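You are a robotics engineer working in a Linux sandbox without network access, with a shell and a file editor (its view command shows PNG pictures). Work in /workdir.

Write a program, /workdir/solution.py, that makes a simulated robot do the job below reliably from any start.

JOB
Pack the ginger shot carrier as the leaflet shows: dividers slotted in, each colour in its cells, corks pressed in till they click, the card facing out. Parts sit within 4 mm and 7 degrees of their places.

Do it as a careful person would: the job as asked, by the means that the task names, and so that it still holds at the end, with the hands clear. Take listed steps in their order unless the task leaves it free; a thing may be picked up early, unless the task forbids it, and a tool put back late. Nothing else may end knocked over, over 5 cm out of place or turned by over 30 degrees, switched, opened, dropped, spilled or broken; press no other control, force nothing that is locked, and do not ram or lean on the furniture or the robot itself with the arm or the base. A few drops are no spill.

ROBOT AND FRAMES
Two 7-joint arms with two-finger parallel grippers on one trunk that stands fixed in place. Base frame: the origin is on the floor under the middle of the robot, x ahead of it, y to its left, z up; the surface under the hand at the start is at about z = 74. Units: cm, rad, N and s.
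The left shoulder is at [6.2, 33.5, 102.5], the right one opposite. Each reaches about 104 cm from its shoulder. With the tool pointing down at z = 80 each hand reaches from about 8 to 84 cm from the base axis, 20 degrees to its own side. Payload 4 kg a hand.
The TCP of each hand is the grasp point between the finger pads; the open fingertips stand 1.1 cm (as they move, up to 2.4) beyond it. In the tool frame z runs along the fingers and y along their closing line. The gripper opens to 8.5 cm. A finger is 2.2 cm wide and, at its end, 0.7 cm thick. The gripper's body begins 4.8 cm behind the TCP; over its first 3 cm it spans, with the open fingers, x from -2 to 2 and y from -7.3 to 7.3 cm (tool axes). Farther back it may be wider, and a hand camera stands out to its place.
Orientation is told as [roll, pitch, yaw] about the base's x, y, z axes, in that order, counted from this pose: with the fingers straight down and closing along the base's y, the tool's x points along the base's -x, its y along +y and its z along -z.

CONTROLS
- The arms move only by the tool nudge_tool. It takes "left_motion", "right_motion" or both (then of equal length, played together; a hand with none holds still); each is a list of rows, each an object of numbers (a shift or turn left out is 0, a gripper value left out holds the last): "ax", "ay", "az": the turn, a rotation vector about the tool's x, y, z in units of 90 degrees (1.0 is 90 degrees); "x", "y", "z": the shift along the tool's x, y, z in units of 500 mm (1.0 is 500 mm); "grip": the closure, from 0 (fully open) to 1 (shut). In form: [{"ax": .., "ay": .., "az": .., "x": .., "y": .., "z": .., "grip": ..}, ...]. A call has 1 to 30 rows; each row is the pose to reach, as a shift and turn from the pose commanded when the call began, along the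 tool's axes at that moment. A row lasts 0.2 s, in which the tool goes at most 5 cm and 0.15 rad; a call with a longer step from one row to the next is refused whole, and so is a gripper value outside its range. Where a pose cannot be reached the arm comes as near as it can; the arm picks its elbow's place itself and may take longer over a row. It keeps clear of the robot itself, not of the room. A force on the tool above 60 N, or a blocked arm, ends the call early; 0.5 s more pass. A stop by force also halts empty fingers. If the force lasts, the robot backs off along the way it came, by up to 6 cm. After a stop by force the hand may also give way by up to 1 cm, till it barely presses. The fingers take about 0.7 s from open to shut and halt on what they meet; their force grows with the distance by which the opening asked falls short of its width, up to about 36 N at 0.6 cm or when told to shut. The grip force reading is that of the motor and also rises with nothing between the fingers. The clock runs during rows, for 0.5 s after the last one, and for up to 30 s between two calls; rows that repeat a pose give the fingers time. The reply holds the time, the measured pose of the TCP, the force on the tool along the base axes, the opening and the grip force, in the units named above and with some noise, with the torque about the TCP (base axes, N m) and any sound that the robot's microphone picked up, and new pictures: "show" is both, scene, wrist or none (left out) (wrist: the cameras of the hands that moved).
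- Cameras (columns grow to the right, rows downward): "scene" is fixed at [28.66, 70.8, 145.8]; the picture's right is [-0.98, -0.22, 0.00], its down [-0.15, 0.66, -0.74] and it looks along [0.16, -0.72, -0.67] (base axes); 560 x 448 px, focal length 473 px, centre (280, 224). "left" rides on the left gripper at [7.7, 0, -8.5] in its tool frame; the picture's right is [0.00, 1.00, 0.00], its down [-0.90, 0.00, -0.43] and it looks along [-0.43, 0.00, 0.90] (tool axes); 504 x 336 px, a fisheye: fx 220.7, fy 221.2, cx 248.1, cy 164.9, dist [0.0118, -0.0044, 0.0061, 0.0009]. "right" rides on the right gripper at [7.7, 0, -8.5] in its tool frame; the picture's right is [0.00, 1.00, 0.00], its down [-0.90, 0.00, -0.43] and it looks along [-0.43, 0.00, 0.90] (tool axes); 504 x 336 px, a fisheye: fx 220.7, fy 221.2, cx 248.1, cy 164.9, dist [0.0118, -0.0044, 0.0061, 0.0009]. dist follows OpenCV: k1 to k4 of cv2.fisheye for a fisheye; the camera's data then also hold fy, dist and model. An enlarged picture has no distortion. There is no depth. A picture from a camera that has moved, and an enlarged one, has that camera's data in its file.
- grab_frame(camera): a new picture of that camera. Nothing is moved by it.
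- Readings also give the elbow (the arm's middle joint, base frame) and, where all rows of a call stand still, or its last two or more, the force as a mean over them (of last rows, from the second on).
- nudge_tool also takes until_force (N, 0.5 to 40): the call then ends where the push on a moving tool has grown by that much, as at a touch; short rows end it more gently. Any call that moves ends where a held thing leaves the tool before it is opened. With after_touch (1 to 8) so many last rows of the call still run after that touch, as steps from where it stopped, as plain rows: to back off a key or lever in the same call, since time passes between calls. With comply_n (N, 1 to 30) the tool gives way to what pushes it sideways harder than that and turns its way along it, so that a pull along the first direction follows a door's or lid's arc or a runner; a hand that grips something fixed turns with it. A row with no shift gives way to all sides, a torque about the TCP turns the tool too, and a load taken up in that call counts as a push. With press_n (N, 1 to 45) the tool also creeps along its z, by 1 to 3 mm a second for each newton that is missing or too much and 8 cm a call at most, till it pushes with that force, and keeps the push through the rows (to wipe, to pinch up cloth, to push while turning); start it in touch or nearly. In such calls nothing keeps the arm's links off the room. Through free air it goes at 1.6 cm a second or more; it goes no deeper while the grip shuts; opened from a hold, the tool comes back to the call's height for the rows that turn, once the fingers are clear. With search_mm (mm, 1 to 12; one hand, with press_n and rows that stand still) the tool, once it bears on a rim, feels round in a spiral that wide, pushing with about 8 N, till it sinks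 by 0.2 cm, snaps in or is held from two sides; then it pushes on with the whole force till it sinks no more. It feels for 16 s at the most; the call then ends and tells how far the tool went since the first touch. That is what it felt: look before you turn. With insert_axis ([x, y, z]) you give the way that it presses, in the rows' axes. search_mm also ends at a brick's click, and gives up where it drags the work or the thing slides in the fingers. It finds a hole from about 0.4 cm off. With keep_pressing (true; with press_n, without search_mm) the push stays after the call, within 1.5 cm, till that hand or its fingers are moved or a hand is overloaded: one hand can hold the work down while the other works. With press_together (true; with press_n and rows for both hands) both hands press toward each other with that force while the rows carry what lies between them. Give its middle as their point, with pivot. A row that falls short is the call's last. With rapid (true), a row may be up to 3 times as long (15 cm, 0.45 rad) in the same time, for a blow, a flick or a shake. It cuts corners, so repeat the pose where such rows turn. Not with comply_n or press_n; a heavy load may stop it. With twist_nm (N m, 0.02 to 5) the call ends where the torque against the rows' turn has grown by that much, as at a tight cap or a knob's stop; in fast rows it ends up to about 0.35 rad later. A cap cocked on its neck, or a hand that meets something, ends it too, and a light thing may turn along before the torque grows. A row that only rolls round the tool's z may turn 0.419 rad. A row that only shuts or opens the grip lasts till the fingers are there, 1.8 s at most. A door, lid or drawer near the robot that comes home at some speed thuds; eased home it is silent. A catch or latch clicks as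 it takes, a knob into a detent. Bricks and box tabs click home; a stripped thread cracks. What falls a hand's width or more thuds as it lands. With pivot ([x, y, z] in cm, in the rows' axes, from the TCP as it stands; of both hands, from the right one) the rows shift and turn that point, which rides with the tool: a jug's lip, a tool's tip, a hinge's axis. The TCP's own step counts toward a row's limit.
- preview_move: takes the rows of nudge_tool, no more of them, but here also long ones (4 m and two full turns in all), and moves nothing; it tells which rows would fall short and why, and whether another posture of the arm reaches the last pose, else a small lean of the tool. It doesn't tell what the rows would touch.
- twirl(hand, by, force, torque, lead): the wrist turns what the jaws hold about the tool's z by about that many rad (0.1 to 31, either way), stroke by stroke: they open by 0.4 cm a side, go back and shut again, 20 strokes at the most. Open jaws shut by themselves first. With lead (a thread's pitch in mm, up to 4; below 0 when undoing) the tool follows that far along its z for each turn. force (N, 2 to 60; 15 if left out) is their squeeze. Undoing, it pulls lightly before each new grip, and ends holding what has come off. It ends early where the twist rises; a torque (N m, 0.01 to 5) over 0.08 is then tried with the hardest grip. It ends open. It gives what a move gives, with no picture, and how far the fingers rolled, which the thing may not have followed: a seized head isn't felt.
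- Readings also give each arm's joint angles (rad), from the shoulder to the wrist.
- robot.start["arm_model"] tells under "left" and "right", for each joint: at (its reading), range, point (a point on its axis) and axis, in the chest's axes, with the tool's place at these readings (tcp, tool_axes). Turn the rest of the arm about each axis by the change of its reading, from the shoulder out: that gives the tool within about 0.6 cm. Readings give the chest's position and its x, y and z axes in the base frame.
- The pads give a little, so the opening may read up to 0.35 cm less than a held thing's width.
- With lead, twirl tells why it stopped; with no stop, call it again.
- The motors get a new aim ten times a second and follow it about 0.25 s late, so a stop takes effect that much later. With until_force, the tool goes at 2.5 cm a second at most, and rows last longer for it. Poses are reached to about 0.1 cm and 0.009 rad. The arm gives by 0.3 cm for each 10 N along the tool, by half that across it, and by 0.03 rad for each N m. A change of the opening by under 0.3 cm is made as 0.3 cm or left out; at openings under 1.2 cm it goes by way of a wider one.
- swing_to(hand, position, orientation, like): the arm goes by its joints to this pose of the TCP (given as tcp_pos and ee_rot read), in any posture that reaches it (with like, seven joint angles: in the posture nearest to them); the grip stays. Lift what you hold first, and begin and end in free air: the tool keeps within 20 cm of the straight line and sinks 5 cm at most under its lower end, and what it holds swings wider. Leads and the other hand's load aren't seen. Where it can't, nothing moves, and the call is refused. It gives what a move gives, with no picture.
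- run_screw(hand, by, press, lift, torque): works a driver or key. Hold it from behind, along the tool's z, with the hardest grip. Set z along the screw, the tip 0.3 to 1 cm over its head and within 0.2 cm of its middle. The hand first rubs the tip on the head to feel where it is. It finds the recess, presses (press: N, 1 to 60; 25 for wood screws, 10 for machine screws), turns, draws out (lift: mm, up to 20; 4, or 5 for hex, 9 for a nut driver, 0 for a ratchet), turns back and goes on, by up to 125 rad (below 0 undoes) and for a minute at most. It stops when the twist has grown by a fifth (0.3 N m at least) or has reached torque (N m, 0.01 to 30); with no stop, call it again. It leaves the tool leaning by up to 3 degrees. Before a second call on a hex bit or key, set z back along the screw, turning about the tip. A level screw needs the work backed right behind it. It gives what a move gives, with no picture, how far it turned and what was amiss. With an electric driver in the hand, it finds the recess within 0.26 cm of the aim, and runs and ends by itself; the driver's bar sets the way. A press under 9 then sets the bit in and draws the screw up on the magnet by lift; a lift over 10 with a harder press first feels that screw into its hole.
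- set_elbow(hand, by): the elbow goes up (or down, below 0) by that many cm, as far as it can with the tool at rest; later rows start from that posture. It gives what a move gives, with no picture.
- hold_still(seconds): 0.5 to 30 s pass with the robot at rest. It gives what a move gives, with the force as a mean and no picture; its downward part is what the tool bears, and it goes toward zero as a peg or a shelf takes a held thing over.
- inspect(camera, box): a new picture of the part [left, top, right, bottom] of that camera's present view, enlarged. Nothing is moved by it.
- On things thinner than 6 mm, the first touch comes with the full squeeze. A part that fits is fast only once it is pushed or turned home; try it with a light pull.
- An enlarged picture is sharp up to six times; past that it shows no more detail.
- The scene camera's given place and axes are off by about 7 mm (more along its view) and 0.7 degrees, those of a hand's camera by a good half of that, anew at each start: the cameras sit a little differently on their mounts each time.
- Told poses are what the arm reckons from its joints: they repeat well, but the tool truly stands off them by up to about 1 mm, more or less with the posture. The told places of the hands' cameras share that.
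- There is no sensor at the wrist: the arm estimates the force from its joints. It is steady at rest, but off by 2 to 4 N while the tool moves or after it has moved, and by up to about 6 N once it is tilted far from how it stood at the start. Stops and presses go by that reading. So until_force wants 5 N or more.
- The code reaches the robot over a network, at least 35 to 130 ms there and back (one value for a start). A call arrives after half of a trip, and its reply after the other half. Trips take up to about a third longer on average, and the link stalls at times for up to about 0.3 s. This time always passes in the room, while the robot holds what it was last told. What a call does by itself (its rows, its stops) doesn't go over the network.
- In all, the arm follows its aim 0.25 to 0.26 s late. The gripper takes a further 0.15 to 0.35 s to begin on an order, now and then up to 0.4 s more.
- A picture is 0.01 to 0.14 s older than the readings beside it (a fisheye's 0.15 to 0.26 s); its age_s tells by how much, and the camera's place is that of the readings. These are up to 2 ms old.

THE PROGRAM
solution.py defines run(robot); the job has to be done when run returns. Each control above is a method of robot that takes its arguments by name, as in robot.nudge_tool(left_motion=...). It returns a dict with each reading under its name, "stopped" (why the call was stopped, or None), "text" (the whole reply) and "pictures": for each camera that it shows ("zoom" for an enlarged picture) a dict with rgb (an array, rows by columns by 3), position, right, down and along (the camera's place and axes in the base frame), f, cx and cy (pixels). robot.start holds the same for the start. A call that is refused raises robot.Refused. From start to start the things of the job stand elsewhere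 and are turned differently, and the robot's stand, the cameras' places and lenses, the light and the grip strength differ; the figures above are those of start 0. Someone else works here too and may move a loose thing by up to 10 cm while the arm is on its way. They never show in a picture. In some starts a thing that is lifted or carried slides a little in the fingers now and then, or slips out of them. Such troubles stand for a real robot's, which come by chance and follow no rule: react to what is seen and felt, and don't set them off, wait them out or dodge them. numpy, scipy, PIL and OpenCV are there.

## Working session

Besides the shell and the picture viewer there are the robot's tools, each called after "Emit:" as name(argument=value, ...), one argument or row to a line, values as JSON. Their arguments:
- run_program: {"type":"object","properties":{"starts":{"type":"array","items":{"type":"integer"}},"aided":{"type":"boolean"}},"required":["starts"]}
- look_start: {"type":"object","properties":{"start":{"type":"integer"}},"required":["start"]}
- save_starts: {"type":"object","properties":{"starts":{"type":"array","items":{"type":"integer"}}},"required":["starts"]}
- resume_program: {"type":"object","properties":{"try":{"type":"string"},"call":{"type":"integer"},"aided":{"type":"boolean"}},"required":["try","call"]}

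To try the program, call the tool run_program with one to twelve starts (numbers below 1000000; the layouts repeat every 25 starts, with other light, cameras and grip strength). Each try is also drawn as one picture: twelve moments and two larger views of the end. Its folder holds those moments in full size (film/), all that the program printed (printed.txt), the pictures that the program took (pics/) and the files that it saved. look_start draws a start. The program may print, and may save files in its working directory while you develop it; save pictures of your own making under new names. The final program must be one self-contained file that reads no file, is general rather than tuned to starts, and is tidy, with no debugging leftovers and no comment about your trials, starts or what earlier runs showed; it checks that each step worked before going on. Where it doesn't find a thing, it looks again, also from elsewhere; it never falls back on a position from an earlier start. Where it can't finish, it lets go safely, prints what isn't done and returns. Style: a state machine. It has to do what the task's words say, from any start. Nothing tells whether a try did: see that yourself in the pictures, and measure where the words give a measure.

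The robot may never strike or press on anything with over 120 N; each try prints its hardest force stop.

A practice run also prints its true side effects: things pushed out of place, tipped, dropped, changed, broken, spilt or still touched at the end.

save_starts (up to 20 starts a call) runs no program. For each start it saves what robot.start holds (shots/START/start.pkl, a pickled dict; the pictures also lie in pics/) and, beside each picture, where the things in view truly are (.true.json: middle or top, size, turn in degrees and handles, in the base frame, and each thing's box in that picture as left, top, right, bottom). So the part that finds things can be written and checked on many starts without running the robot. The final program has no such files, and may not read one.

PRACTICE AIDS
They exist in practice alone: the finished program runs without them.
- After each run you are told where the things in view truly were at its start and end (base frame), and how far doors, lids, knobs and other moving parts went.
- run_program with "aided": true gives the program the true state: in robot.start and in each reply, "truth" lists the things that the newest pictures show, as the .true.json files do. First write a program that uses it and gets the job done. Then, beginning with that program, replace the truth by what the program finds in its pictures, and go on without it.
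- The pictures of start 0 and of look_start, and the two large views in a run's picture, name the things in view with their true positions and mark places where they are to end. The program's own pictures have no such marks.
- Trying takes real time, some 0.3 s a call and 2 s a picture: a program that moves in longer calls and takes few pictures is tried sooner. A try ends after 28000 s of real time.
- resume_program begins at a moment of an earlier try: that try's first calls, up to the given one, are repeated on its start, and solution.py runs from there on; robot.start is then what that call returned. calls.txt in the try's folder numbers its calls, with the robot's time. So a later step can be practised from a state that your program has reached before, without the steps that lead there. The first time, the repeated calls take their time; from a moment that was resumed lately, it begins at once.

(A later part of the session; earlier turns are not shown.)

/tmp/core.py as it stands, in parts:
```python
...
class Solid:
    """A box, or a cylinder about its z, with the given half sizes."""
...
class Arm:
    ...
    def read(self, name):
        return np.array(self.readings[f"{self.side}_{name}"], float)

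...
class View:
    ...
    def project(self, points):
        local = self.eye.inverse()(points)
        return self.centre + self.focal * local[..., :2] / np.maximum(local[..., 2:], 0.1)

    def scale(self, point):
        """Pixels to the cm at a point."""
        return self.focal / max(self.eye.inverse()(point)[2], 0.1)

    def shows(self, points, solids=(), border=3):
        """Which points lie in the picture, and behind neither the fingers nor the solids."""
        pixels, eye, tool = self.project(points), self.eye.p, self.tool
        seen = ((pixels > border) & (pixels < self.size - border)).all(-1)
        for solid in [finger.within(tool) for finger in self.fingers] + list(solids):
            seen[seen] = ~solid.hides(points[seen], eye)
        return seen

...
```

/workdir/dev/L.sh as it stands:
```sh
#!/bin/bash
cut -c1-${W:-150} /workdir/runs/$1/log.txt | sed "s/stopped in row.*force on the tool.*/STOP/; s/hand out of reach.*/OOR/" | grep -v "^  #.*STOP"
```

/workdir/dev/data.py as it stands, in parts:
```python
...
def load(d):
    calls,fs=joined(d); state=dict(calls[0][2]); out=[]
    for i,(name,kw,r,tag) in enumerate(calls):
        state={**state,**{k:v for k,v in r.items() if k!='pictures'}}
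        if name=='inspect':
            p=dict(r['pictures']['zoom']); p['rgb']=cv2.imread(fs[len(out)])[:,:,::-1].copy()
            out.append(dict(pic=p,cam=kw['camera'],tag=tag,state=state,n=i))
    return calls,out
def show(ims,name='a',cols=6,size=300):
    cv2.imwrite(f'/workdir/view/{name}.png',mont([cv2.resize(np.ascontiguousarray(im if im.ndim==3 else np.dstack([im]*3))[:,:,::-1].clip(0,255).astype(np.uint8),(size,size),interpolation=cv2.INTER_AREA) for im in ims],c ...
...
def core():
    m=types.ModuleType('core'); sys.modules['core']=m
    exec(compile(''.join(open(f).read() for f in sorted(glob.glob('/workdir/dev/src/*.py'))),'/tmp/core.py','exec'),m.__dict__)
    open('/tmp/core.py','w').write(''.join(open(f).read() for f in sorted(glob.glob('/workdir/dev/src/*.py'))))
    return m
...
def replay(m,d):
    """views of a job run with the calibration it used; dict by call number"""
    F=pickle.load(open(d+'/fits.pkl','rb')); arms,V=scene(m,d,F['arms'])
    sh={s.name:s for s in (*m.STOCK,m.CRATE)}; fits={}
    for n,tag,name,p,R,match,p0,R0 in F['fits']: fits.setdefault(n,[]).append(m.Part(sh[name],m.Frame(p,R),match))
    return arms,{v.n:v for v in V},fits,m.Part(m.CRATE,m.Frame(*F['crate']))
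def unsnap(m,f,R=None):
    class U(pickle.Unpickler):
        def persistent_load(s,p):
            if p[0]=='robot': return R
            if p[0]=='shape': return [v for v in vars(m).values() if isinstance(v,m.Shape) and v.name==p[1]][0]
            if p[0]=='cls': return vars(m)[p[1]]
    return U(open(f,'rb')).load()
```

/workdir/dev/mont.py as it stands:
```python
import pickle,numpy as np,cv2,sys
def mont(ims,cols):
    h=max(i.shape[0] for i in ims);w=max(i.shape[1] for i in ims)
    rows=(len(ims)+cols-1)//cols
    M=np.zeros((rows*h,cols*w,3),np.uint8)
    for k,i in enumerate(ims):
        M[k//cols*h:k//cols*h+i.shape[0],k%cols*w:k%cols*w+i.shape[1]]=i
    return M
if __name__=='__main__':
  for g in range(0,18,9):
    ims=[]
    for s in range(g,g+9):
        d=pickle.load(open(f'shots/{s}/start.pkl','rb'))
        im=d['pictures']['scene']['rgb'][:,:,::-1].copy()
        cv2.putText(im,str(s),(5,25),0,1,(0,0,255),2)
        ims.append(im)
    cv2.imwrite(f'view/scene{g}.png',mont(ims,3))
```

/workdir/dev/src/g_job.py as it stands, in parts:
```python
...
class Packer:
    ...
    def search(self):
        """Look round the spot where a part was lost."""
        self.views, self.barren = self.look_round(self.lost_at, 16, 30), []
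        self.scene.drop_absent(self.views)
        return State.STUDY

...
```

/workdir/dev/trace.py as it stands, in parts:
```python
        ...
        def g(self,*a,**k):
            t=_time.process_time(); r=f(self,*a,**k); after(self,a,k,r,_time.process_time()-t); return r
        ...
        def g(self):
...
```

```bash
cd /workdir/dev && cat > slips.py <<'E'
"""slips.py runs : what each slip did"""
import sys,glob,pickle,re,numpy as np
np.set_printoptions(precision=1,suppress=True,linewidth=200)
for pat in sys.argv[1:]:
 for d in sorted(glob.glob('/workdir/runs/'+pat+'*')):
  try: C=pickle.load(open(d+'/calls.pkl','rb'))
  except Exception: continue
  for i,(name,kw,r,tag) in enumerate(C):
    if 'held thing left' in r.get('text','') and tag in('carry','hand_over','insert','set_down'):
        h='left' if 'left_motion' in kw else 'right'
        j=max(k for k in range(i) if C[k][3]=='grasp' and C[k][0]=='nudge_tool'); g=C[j][2]; p0=np.array(g[h+'_tcp_pos'])
        th=lambda r:(r['truth']['things'] if isinstance(r['truth'],dict) else r['truth'])
        s=''
        if 'truth' in r:
            T0=th(C[j-2][2]); t0=min(T0,key=lambda t:np.linalg.norm((np.array(t['centre'])-p0)[:2]))
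            seen=[]
            for k in range(i+1,min(i+12,len(C))):
                if C[k][0]=='inspect' and C[k][3] in('search','study'): seen+=[t for t in th(C[k][2]) if t['name']==t0['name']]
            before=[t for k in range(i) if C[k][0]=='inspect' for t in th(C[k][2]) if t['name']==t0['name'] and np.linalg.norm(np.array(t['centre'])-t0['centre'])>.5]
            seen=[t for t in seen if not any(np.linalg.norm(np.array(t['centre'])-b['centre'])<.3 for b in before)]
            s=f"{t0['name'][:8]} from{np.array(t0['centre'])} -> "+(f"{np.array(seen[-1]['centre'])-t0['centre']} T{seen[-1]['tilt']}" if seen else '?')
        print(d[14:],f"#{i} call{i-j} row{re.search(r'row ([0-9]+)',r['text'])[1]}/{len(kw[h+'_motion'])} moved{np.array(r[h+'_tcp_pos'])-p0} pitch{g[h+'_ee_rot'][1]:.1f}",'thud' if 'thud' in r['text'] else '',s)
E
python3 slips.py 01 02 03
```

```text
017_start16 #107 call1 row5/6 moved[-0.  -0.   7.4] pitch0.0  short di from[48.  29.  78.1] -> [0.  0.1 0. ] T0
017_start16 #419 call2 row4/18 moved[ 0.3  0.7 10.3] pitch0.8 thud cork sto from[ 44.5 -39.4  76.4] -> [ -2.5 -15.1  -1.1] T180
017_start24 #170 call1 row5/6 moved[-0.1 -0.1  7.9] pitch-0.0  short di from[48.  24.  78.1] -> [0.  0.2 0. ] T0
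018_start20 #212 call1 row8/8 moved[ 0.1 -0.1 12.5] pitch-0.3  turmeric from[ 25.9 -24.6  79.6] -> [0.3 1.1 0. ] T0
021_start10 #135 call1 row5/6 moved[-0.   0.   7.9] pitch-0.0  short di from[58.  34.  78.1] -> [0. 0. 0.] T0
021_start23 #158 call2 row1/2 moved[ 0.   0.  10.6] pitch-0.0  handle d from[62.  32.  81.2] -> [-6.3  0.1 -4.6] T90
021_start8 #93 call1 row6/6 moved[-0.   0.  10.3] pitch-0.0  short di from[48.  20.  78.1] -> [0. 0. 0.] T0
023_start23 #8 call2 row1/2 moved[-0.   0.  11.6] pitch0.0  handle d from[62.  32.  81.2] -> [-2.1 -0.2  0.4] T21
030_start0 #131 call1 row5/6 moved[0.  0.1 7.9] pitch-0.0  short di from[48.  34.  78.1] -> [0.3 0.5 0. ] T7
030_start0 #283 call1 row4/9 moved[-0.  -0.   6.4] pitch-0.3  beetroot from[27.5 22.3 79.6] -> [ 0.1 -0.2  0. ] T0
030_start0 #528 call2 row11/21 moved[-1.2 10.4 14.2] pitch0.0 thud cork sto from[ 44.  -34.9  76.3] -> [-1.2  8.9  0. ] T0
030_start6 #440 call2 row3/21 moved[ 0.5  2.7 14.2] pitch-0.0 thud cork sto from[ 36.7 -18.9  76.3] -> [0.3 0.9 0. ] T0
030_start8 #194 call1 row6/9 moved[ 0.  -0.   9.5] pitch0.0  ginger s from[27.9  5.4 79.6] -> [-0.1  0.2  0. ] T0
031_start10 #586 call1 row2/2 moved[-0.   0.1  3.3] pitch-0.0  label ca from[67.5  1.  77.6] -> [ 0.  -0.1  0. ] T0
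031_start13 #92 call1 row5/6 moved[ 0.  -0.1  7. ] pitch-0.0  short di from[58.  15.  78.1] -> [0.  0.3 0. ] T0
031_start13 #300 call1 row8/8 moved[ 0.  -0.1 14.3] pitch0.0  cork sto from[ 54.1 -22.8  76.3] -> [0.1 0.  0. ] T0
031_start13 #335 call1 row6/9 moved[ 0.  -0.   9.5] pitch-0.0  cork sto from[ 56.4 -28.3  76.3] -> [-1.6 -1.6  0.1] T90
031_start14 #212 call1 row6/8 moved[0.1 0.  9. ] pitch-0.0  turmeric from[ 57.3 -24.5  79.6] -> [0.1 0.  0. ] T0
031_start15 #256 call1 row7/7 moved[ 0.  -0.  12.1] pitch0.0  turmeric from[ 34.3 -34.7  79.6] -> [ 0.3 -0.6  0. ] T0
031_start20 #86 call2 row4/16 moved[-1.9 -6.8 10.2] pitch0.0  short di from[48.  20.  78.1] -> [-4.4 -3.8 -2.9] T90
031_start23 #86 call2 row5/16 moved[-2.1 -7.8 10.1] pitch-0.0  short di from[53.  25.  78.1] -> [ 3.2 -3.3 -2. ] T104
031_start23 #251 call1 row8/8 moved[-0.  -0.  12.6] pitch-0.3  ginger s from[ 31.4 -30.8  79.6] -> [ -925.1     1.4 -6076.9] T54
031_start24 #312 call2 row6/21 moved[-1.6  7.  16.2] pitch-0.0 thud cork sto from[ 47.6 -33.6  76.3] -> [-1.2  5.   0. ] T0
```

```bash
cd /workdir/dev && cat > mover.py <<'E'
"""things whose true place changed while no hand was near"""
import sys,glob,pickle,re,numpy as np
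np.set_printoptions(precision=1,suppress=True,linewidth=200)
for pat in sys.argv[1:]:
 for d in sorted(glob.glob('/workdir/runs/'+pat+'*')):
  C=pickle.load(open(d+'/calls.pkl','rb')); L=open(d+'/log.txt').read().splitlines()
  th=lambda r:(r['truth']['things'] if isinstance(r['truth'],dict) else r['truth'])
  known=[]; grips=[]
  for i,(name,kw,r,tag) in enumerate(C):
    for h in('left','right'):
        if r.get(h+'_finger_force',0)>15: grips.append(np.array(r[h+'_tcp_pos']))
    if name not in('inspect','start') or 'truth' not in r: continue
    for t in th(r):
        c=np.array(t['centre']); same=[k for k in known if k[0]==t['name'] and np.linalg.norm(k[1]-c)<.6]
        if same: same[0][2]=i; continue
        known.append([t['name'],c,i])
        if i>75 and not any(np.linalg.norm((g-c)[:2])<4 for g in grips) and t['tilt']<200:
            old=[k for k in known[:-1] if k[0]==t['name'] and np.linalg.norm(k[1]-c)<12]
            ch=[l for l in L if l.startswith('== choose->GRASP') and int(re.search(r'#(\d+)',l)[1])<=i]
            print(d[14:],f'#{i}',tag,t['name'][:8],c,'was',[(k[1],k[2]) for k in old],'|',ch[-1][16:90] if ch else '')
E
python3 mover.py 019 021 03 | sed 's/array//g' | cut -c1-250
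```

```text
019_start4 #751 search cork sto [ 73.4 -20.1  75.3] was [(([ 68. , -20.7,  75.3]), 632)] |  #628 t928 cpu0.1 [13] right cork[ 67.91 -20.72  75.17] T0.0 m0.75 grasp[ 
021_start18 #311 grasp cork sto [ 54.2 -18.5  76.3] was [(([ 50.1, -29.3,  76.3]), 311), (([ 48.6, -21.6,  76.3]), 309), (([ 60.5, -22.9,  76.3]), 309)] |  #307 t456 cpu0.1 [9] right cork[ 48.62 -21.58  76.36] T0.0 m0.85 grasp[ 4
021_start23 #160 search handle d [55.7 32.1 76.6] was [(([62. , 32. , 81.2]), 154)] |  #150 t202 cpu0.0 [2] left hand[62.02 31.91 81.06] T0.0 m0.62 grasp[62.02 
021_start5 #468 grasp cork sto [ 66.6 -50.2  75.3] was [(([ 61.6, -50.1,  75.3]), 465)] |  #465 t733 cpu1.7 [13] right cork[ 61.49 -50.25  75.41] T180.0 m0.81 grasp
030_start8 #384 grasp cork sto [ 51.2 -20.9  76.3] was [(([ 46.7, -25.5,  76.3]), 363), (([ 52.8, -29.3,  76.3]), 382)] |  #380 t574 cpu0.2 [11] right cork[ 52.89 -29.41  76.28] T0.0 m0.86 grasp[ 
031_start10 #267 grasp turmeric [ 81.8 -37.9  75.9] was [(([ 78.5, -32.8,  75.9]), 265)] |  #265 t410 cpu0.6 [6] right turm[ 78.48 -32.75  75.76] T90.1 m0.66 grasp[ 
031_start23 #254 search ginger s [ -893.7   -29.4 -5997.3] was [] |  #243 t357 cpu1.2 [4] right ging[ 31.32 -30.9   79.63] T0.0 m0.69 grasp[ 3
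```

```bash
cd /workdir/dev && cat > /tmp/s20.py <<'E'
from data import *
m=core(); d='/workdir/runs/031_start20'
arms,V,fits,crate=replay(m,d)
P=unsnap(m,d+'/snap172.pkl'); S=P.scene; print(S.origin.p,S.origin.yaw)
ims=[]
ns=[n for n in sorted(V) if 172<n<=192]; print(ns)
for n in ns[:1]+ns[-3:]:
    v=V[n]; im=cv2.resize(v.rgb,None,fx=2,fy=2,interpolation=cv2.INTER_CUBIC)
    for st in m.STANDS:
        for u in v.project(S.origin(st.corners)): cv2.circle(im,tuple(((u+.5)*2).astype(int)),4,(255,0,0),-1)
    ims.append(im)
show(ims,cols=2,size=700)
E
./P /tmp/s20.py
```

```text
[43.033  0.965 74.942] 0.0003870818243407669
[175, 180, 182, 184, 186, 189, 192]
```

View /workdir/view/a.png

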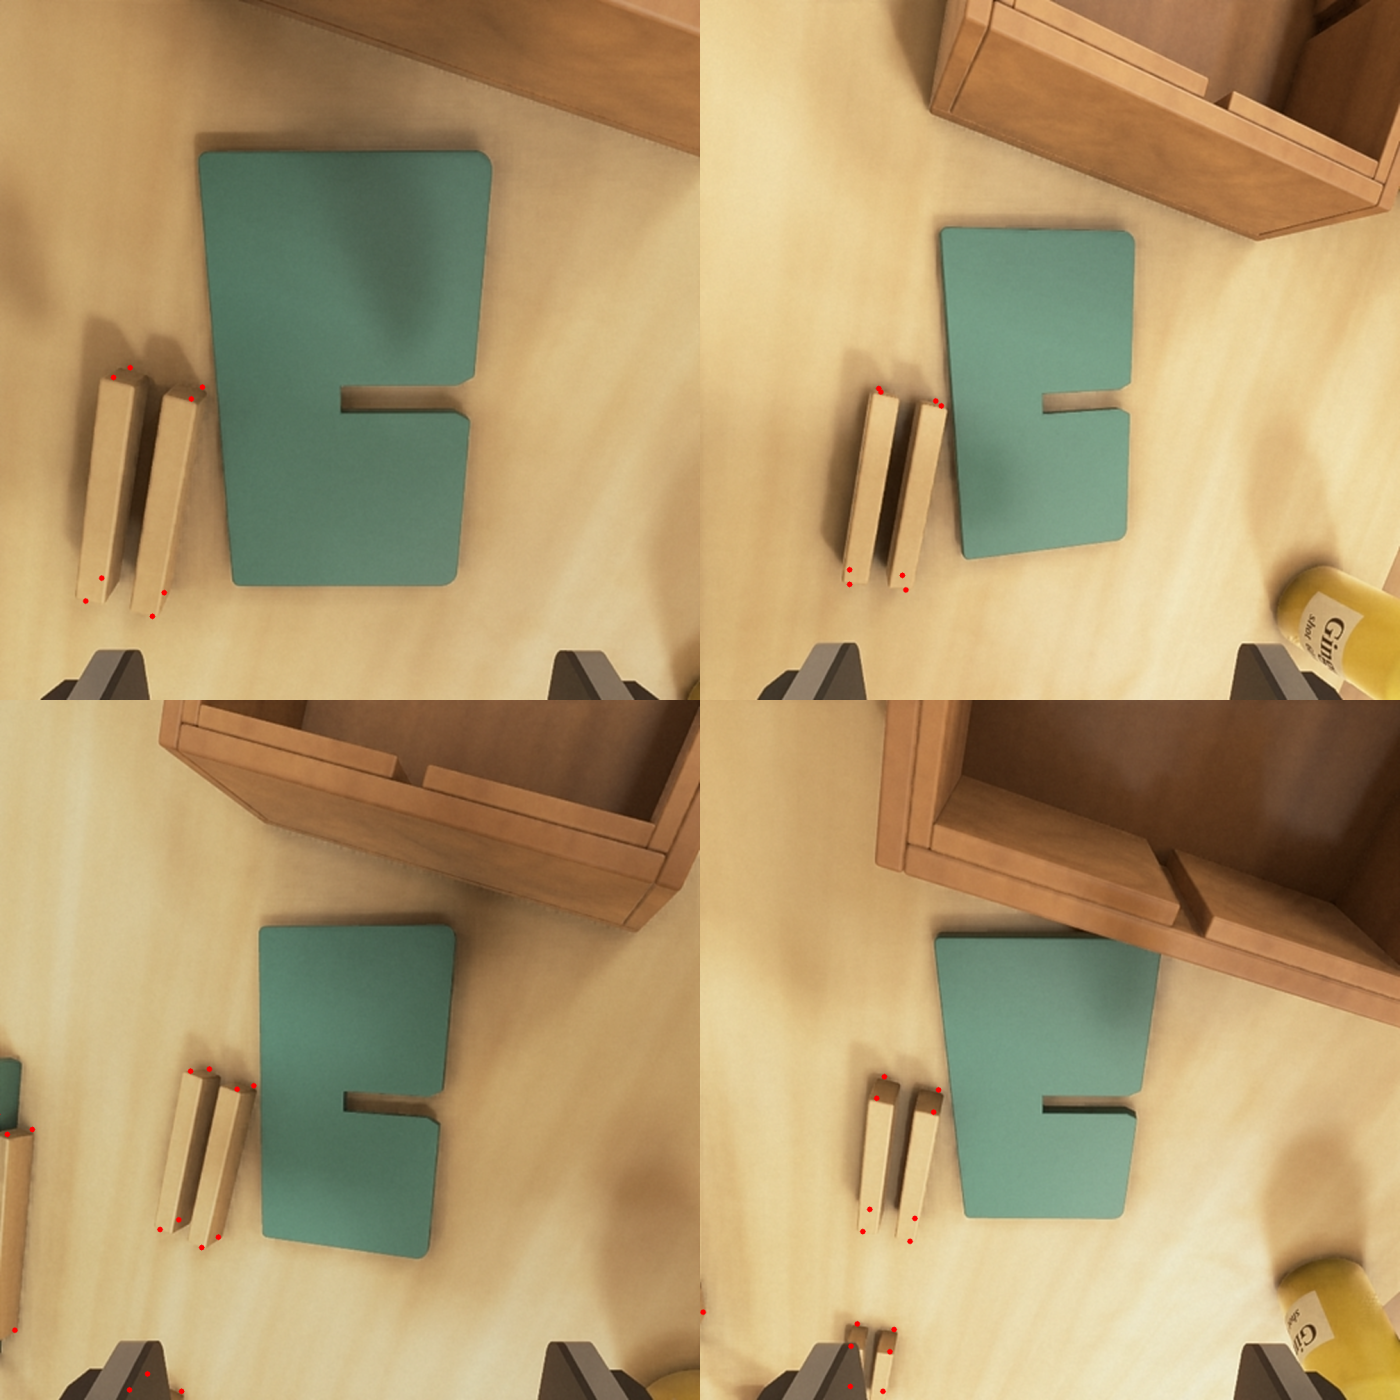

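```bash
cd /workdir/dev && ctx(){ W=190 ./L.sh $1 | grep -v "fit#.*crat" | grep -B${3:-4} -A${4:-4} -- "$2"; echo; }; ctx 030_start6 "grasp->SEARCH #298"; ctx 031_start10 "grasp->SEARCH #512"; ctx 031_start17 "grasp->SEARCH #229"; ctx 031_start12 "check->SEARCH #151" 8 12; ctx 031_start23 "grasp->SEARCH #139" 5 8
```

```text
== check->CHOOSE #294 t464 cpu0.0 
== choose->GRASP #294 t464 cpu0.5 [6] right turm[ 40.03 -45.97  75.73] T89.2 m0.67 grasp[ 40.05 -45.55  77.12   0.    -0.01  -1.61] o5.4 packs=False goal[ 38.11 -31.58  76.85] T1.57 yaw-1.61
   fit#296 turm[ 40.2  -45.9   75.74] T89.2 m0.57 |err[-0.   -0.1  -0.16] T90 d[0.17 0.06 0.  ] rot[-0.01  0.   -0.74]
   move#297 to[ 40.22 -45.49  77.12   0.    -0.01  -1.61] at[ 40.25 -45.5   78.39  -0.01  -0.01  -1.61] q[-0.79  0.68 -0.63  2.1   0.74  0.6   1.16] stopped in row 2 (right hand): the force 
== grasp->SEARCH #298 t472 cpu0.1 
== search->STUDY #305 t479 cpu0.1 
== study->STUDY #313 t492 cpu7.4 [ 40.  -44.7  75.7]
== study->CHOOSE #313 t492 cpu0.0 ca(57,1|0.54) be(37,39|0.50) be(27,-1|0.55) co(32,-14|0.62) co(37,-19|0.69) co(34,-25|0.83) co(69,-30|0.77 T60) co(50,-32|0.82) tu(40,-45|0.60 T90) co(37,-4
== choose->GRASP #313 t492 cpu8.1 [6] right cork[ 36.67 -44.76  75.13] T180.0 m0.83 grasp[ 36.67 -44.76  76.51   0.    -0.    -3.14] o4.4 packs=False goal[ 45.97 -22.97  77.55] T3.14 yaw-3.6

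== check->CHOOSE #507 t808 cpu0.0 
== choose->GRASP #507 t808 cpu1.3 [14] right cork[ 46.88 -46.15  75.34] T180.0 m0.75 grasp[ 48.07 -45.83  76.55   0.    -0.79  -2.88] o4.4 packs=False goal[ 44.56 -36.4   76.3 ] T1.57 yaw-2.
   fit#509 cork[ 46.98 -46.2   75.34] T180.0 m0.71 |err[0.08 0.1  0.04] T180 d[ 0.11 -0.05 -0.  ] rot[ 0.   -0.   -3.11]
   fit#511 cork[ 47.96 -45.86  75.34] T180.0 m0.31 |err[1.06 0.44 0.04] T180 d[ 0.98  0.34 -0.  ] rot[-0.    0.    4.34]
== grasp->SEARCH #512 t817 cpu0.1 
== search->STUDY #519 t824 cpu0.1 
== study->STUDY #527 t835 cpu3.5 [ 46.85 -46.22  74.58]
== study->CHOOSE #527 t835 cpu0.0 ca(67,1|0.63) co(47,-46|0.85 T180)
== choose->GRASP #527 t835 cpu1.3 [14] right cork[ 46.89 -46.24  75.3 ] T180.0 m0.85 grasp[ 48.09 -45.92  76.55   0.    -0.79  -2.88] o4.4 packs=False goal[ 44.56 -36.4   76.3 ] T1.57 yaw-2.

   fit#226 ging[50.47 11.04 80.3 ] T0.3 m0.77 |err[0.07 0.04 0.1 ] T0 d[-0.04 -0.04  0.12] rot[ 0.01 -0.59  0.  ]
== check->CHOOSE #226 t305 cpu0.0 
== choose->GRASP #226 t305 cpu0.2 [4] left ging[66.83 34.93 78.64] T0.0 m0.49 grasp[66.83 34.93 84.05  0.    0.    3.14] o4.1 packs=True goal[45.44 11.1  75.57] T0.00 yaw0.00
   fit#228 ging[66.02 34.53 78.64] T0.0 m0.33 |err[-0.28  0.03 -0.96] T0 d[-0.81 -0.41  0.  ] rot[ 0.01 -0.01 -0.65]
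== grasp->SEARCH #229 t309 cpu0.1 
== search->STUDY #235 t316 cpu0.2 
== study->CHOOSE #235 t316 cpu0.3 ca(63,6|0.65) tu(41,-15|0.55) tu(56,-31|0.65) be(36,-4|0.56) be(35,-23|0.64) co(54,-22|0.92) co(39,-30|0.90) co(48,-33|0.89) co(49,-22|0.93) co(49,-17|0.91)
== choose->GRASP #235 t316 cpu0.1 [4] left ging[66.24 34.5  79.6 ] T0.0 m0.62 grasp[66.24 34.5  85.01  0.    0.    1.57] o4.1 packs=True goal[45.44 11.1  75.57] T0.00 yaw0.00
   fit#237 ging[66.25 34.49 79.6 ] T0.0 m0.65 |err[-0.05 -0.01  0.  ] T0 d[ 0.01 -0.01  0.  ] rot[-0.01  0.    2.56]

   move#133 e[0.03 0.02 0.01 0.   0.   0.  ] F[-0.9 -0.8  1.4] M[ 0.16 -0.12  0.13] o0.47 None
   fit#134 shor[47.93 -1.41 82.87] T0.6 m0.84 |err[-0.07 -0.01 -0.03] T0 d[ 0.01 -0.02  0.09] rot[-0.08 -0.63  0.18]
   move#136 e[-0.02  0.02  0.    0.    0.    0.  ] F[-0.8 -1.7  1.5] M[ 0.22 -0.14  0.13] o0.47 None
   move#137 e[0.08 0.01 0.72 0.   0.3  0.2 ] F[-0.3 -1.2  2.8] M[ 0.2  -0.02  0.12] o0.47 STOP
   grip#138 1.40 -> 1.41 f0.0
== insert->CHECK #139 t192 cpu0.5 
   fit#141 shor[47.92 -1.33 78.51] T0.8 m0.48 |err[-0.08  0.07 -0.19] T0 d[-0.08  0.05 -0.06] rot[-0.33  1.43  0.73]
   fit#147 shor[47.94 -1.35 78.48] T1.1 m0.49 |err[-0.06  0.05 -0.22] T0 d[-0.07  0.03 -0.09] rot[-1.22  1.51  0.96]
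== check->SEARCH #151 t206 cpu0.3 
== search->STUDY #157 t212 cpu0.3 
== study->STUDY #163 t219 cpu2.2 [47.9  -1.33 78.5 ]
== study->CHOOSE #163 t219 cpu0.0 ha(62,22|0.65) ca(62,-4|0.54) tu(31,-17|0.60) tu(49,-30|0.56) gi(49,20|0.64) gi(56,-28|0.67) be(42,-32|0.50) be(46,26|0.55) co(35,-8|0.74) co(30,-24|0.91) c
== choose->GRASP #163 t219 cpu0.0 [1] left shor[47.98 -1.35 78.49] T0.9 m0.55 grasp[49.53 -1.31 81.81 -0.01  0.01  0.01] o2.1 packs=True goal[47.91 -1.44 75.47] T0.00 yaw0.00
   fit#165 shor[47.95 -1.42 78.49] T0.9 m0.67 |err[-0.05 -0.02 -0.21] T0 d[-0.03 -0.07  0.  ] rot[ 0.01  0.   -0.84]
   fit#167 shor[48.01 -1.39 78.49] T0.9 m0.67 |err[ 0.01  0.01 -0.21] T0 d[0.06 0.03 0.  ] rot[-0.01 -0.01 -0.75]
   grip#169 0.00 -> 0.47 f39.7
== grasp->CARRY #169 t230 cpu0.1 
== carry->INSERT #170 t231 cpu0.0 
   fit#171 shor[47.85 -1.44 84.73] T0.7 m0.84 |err[-0.05 -0.04 -0.27] T1 d[-0.04 -0.01 -0.02] rot[ 0.25 -1.31  0.02]
   fit#175 shor[47.93 -1.45 84.02] T0.1 m0.84 |err[-0.07 -0.05 -0.28] T0 d[-0.04 -0.02 -0.05] rot[-0.   -1.07  0.13]
   move#177 e[-0.02  0.    0.    0.    0.    0.  ] F[-0.5 -0.7  0.6] M[ 0.07 -0.07  0.2 ] o0.47 None

   fit#133 shor[56.18 21.68 76.13] T104.9 m0.75 |err[-0.02 -0.02  0.03] T104 d[-0.01  0.03 -0.01] rot[0.01 0.   0.07]
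   fit#135 shor[56.16 21.75 76.12] T104.9 m0.73 |err[-0.04  0.05  0.02] T104 d[-0.02  0.07 -0.01] rot[0.01 0.   0.07]
  #137 t194.2 ['stopped in row 1 (left hand): the held thing left the tool; the commanded pose is now the measured one']
   grip#137 0.00 -> 0.0 f25.9
   grip#138 7.30 -> 7.32 f0.2
== grasp->SEARCH #139 t197 cpu0.2 
== search->STUDY #146 t205 cpu0.2 
== study->STUDY #154 t214 cpu2.3 [53.83 21.96 76.47]
== study->CHOOSE #154 t214 cpu0.0 ha(62,32|0.52) ca(63,6|0.57) tu(30,12|0.66) tu(38,-34|0.62) gi(37,29|0.51) gi(31,-31|0.69) be(37,3|0.59) be(51,-33|0.65) co(54,-22|0.92) co(38,-9|0.86) co(3
== choose->GRASP #154 t214 cpu0.2 [1] left shor[53.88 22.02 76.56] T102.0 m0.68 grasp[52.51 18.4  77.69 -0.21  0.    4.29] o7.3 packs=False HAND-OVER
   fit#156 shor[53.84 22.02 76.55] T102.0 m0.77 |err[ 0.04  0.02 -0.05] T102 d[-0.04  0.01 -0.  ] rot[ 0. -0.  0.]
   fit#158 shor[53.86 22.1  76.55] T102.0 m0.75 |err[ 0.06  0.1  -0.05] T102 d[0.02 0.08 0.  ] rot[-0.02  0.01  0.08]
   grip#160 0.00 -> 6.19 f33.6
== grasp->HAND_OVER #160 t225 cpu0.1 
```

```bash
cd /workdir/dev && cat > /tmp/s20.py <<'E'
from data import *
m=core(); d='/workdir/runs/031_start10'
arms,V,fits,crate=replay(m,d)
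P=unsnap(m,sorted(glob.glob(d+'/snap*.pkl'))[0]); S=P.scene
ims=[]
ST=[m.Solid(s.frame,s.half+[.2,0,0]) for s in m.STANDS]
for st in (ST[2],ST[3],m.RACK):
    pts=S.origin(st.corners)
    c=sorted([v for v in V.values() if v.shows(pts).all() and (v.n>170 or st is m.RACK)],key=lambda v:-v.scale(pts.mean(0)))[:2]
    if not c: c=sorted([v for v in V.values() if v.shows(pts).mean()>.4],key=lambda v:-v.scale(pts.mean(0)))[:2]
    for v in c:
        im=cv2.resize(v.rgb,None,fx=2,fy=2,interpolation=cv2.INTER_CUBIC)
        for u in v.project(pts): cv2.circle(im,tuple(((u+.5)*2).astype(int)),3,(255,0,0),-1)
        ims.append(im); print(v.n)
show(ims,cols=3,size=520)
E
./P /tmp/s20.py
cat > /tmp/chk.py <<'E'
import glob,re,collections,numpy as np
D=collections.defaultdict(list)
for d in glob.glob('/workdir/runs/03*'):
    st=None
    for l in open(d+'/log.txt'):
        if l.startswith('== '): st=l.split('->')[1].split()[0]
        m=re.match(r'   fit#\d+ (\w+)\[.*? m([\d.]+)',l)
        if m: D[st,m[1]].append(float(m[2]))
for k in sorted(D): print(k,len(D[k]),np.sort(D[k])[:6],np.median(D[k]))
E
python3 /tmp/chk.py
```

```text
183
185
595
581
275
273
('CHECK', 'beet') 32 [0.75 0.76 0.77 0.77 0.78 0.78] 0.805
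('CHECK', 'card') 16 [0.59 0.61 0.63 0.63 0.67 0.72] 0.78
('CHECK', 'cork') 96 [0.74 0.75 0.76 0.77 0.77 0.78] 0.83
('CHECK', 'ging') 33 [0.74 0.74 0.75 0.75 0.75 0.75] 0.79
('CHECK', 'hand') 17 [0.54 0.57 0.6  0.61 0.62 0.63] 0.65
('CHECK', 'shor') 38 [0.48 0.48 0.49 0.56 0.56 0.56] 0.65
('CHECK', 'turm') 32 [0.75 0.77 0.77 0.77 0.78 0.78] 0.815
('GRASP', 'beet') 70 [0.45 0.48 0.49 0.5  0.52 0.53] 0.62
('GRASP', 'card') 34 [0.57 0.58 0.65 0.76 0.76 0.84] 0.87
('GRASP', 'cork') 270 [0.21 0.31 0.47 0.55 0.56 0.62] 0.8
('GRASP', 'ging') 71 [0.33 0.43 0.44 0.56 0.56 0.58] 0.7
('GRASP', 'hand') 34 [0.61 0.63 0.64 0.65 0.66 0.66] 0.71
('GRASP', 'shor') 89 [0.54 0.61 0.62 0.63 0.63 0.65] 0.73
('GRASP', 'turm') 86 [0.2  0.4  0.46 0.47 0.48 0.49] 0.62
('HAND_OVER', 'shor') 3 [0.62 0.67 0.69] 0.67
('INSERT', 'beet') 129 [0.42 0.44 0.45 0.46 0.46 0.47] 0.66
('INSERT', 'card') 18 [0.62 0.69 0.7  0.7  0.74 0.74] 0.755
('INSERT', 'cork') 194 [0.61 0.63 0.64 0.65 0.65 0.65] 0.77
('INSERT', 'crat') 332 [0.52 0.6  0.6  0.6  0.61 0.61] 0.73
('INSERT', 'ging') 130 [0.47 0.47 0.48 0.48 0.49 0.5 ] 0.69
('INSERT', 'hand') 56 [0.73 0.74 0.75 0.75 0.77 0.77] 0.835
('INSERT', 'shor') 123 [0.63 0.64 0.65 0.7  0.71 0.73] 0.82
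('INSERT', 'turm') 129 [0.39 0.39 0.4  0.44 0.46 0.46] 0.69
('SET_DOWN', 'beet') 4 [0.48 0.5  0.55 0.58] 0.525
('SET_DOWN', 'cork') 66 [0.43 0.45 0.61 0.61 0.69 0.69] 0.835
('SET_DOWN', 'turm') 17 [0.37 0.4  0.43 0.46 0.46 0.52] 0.56
```

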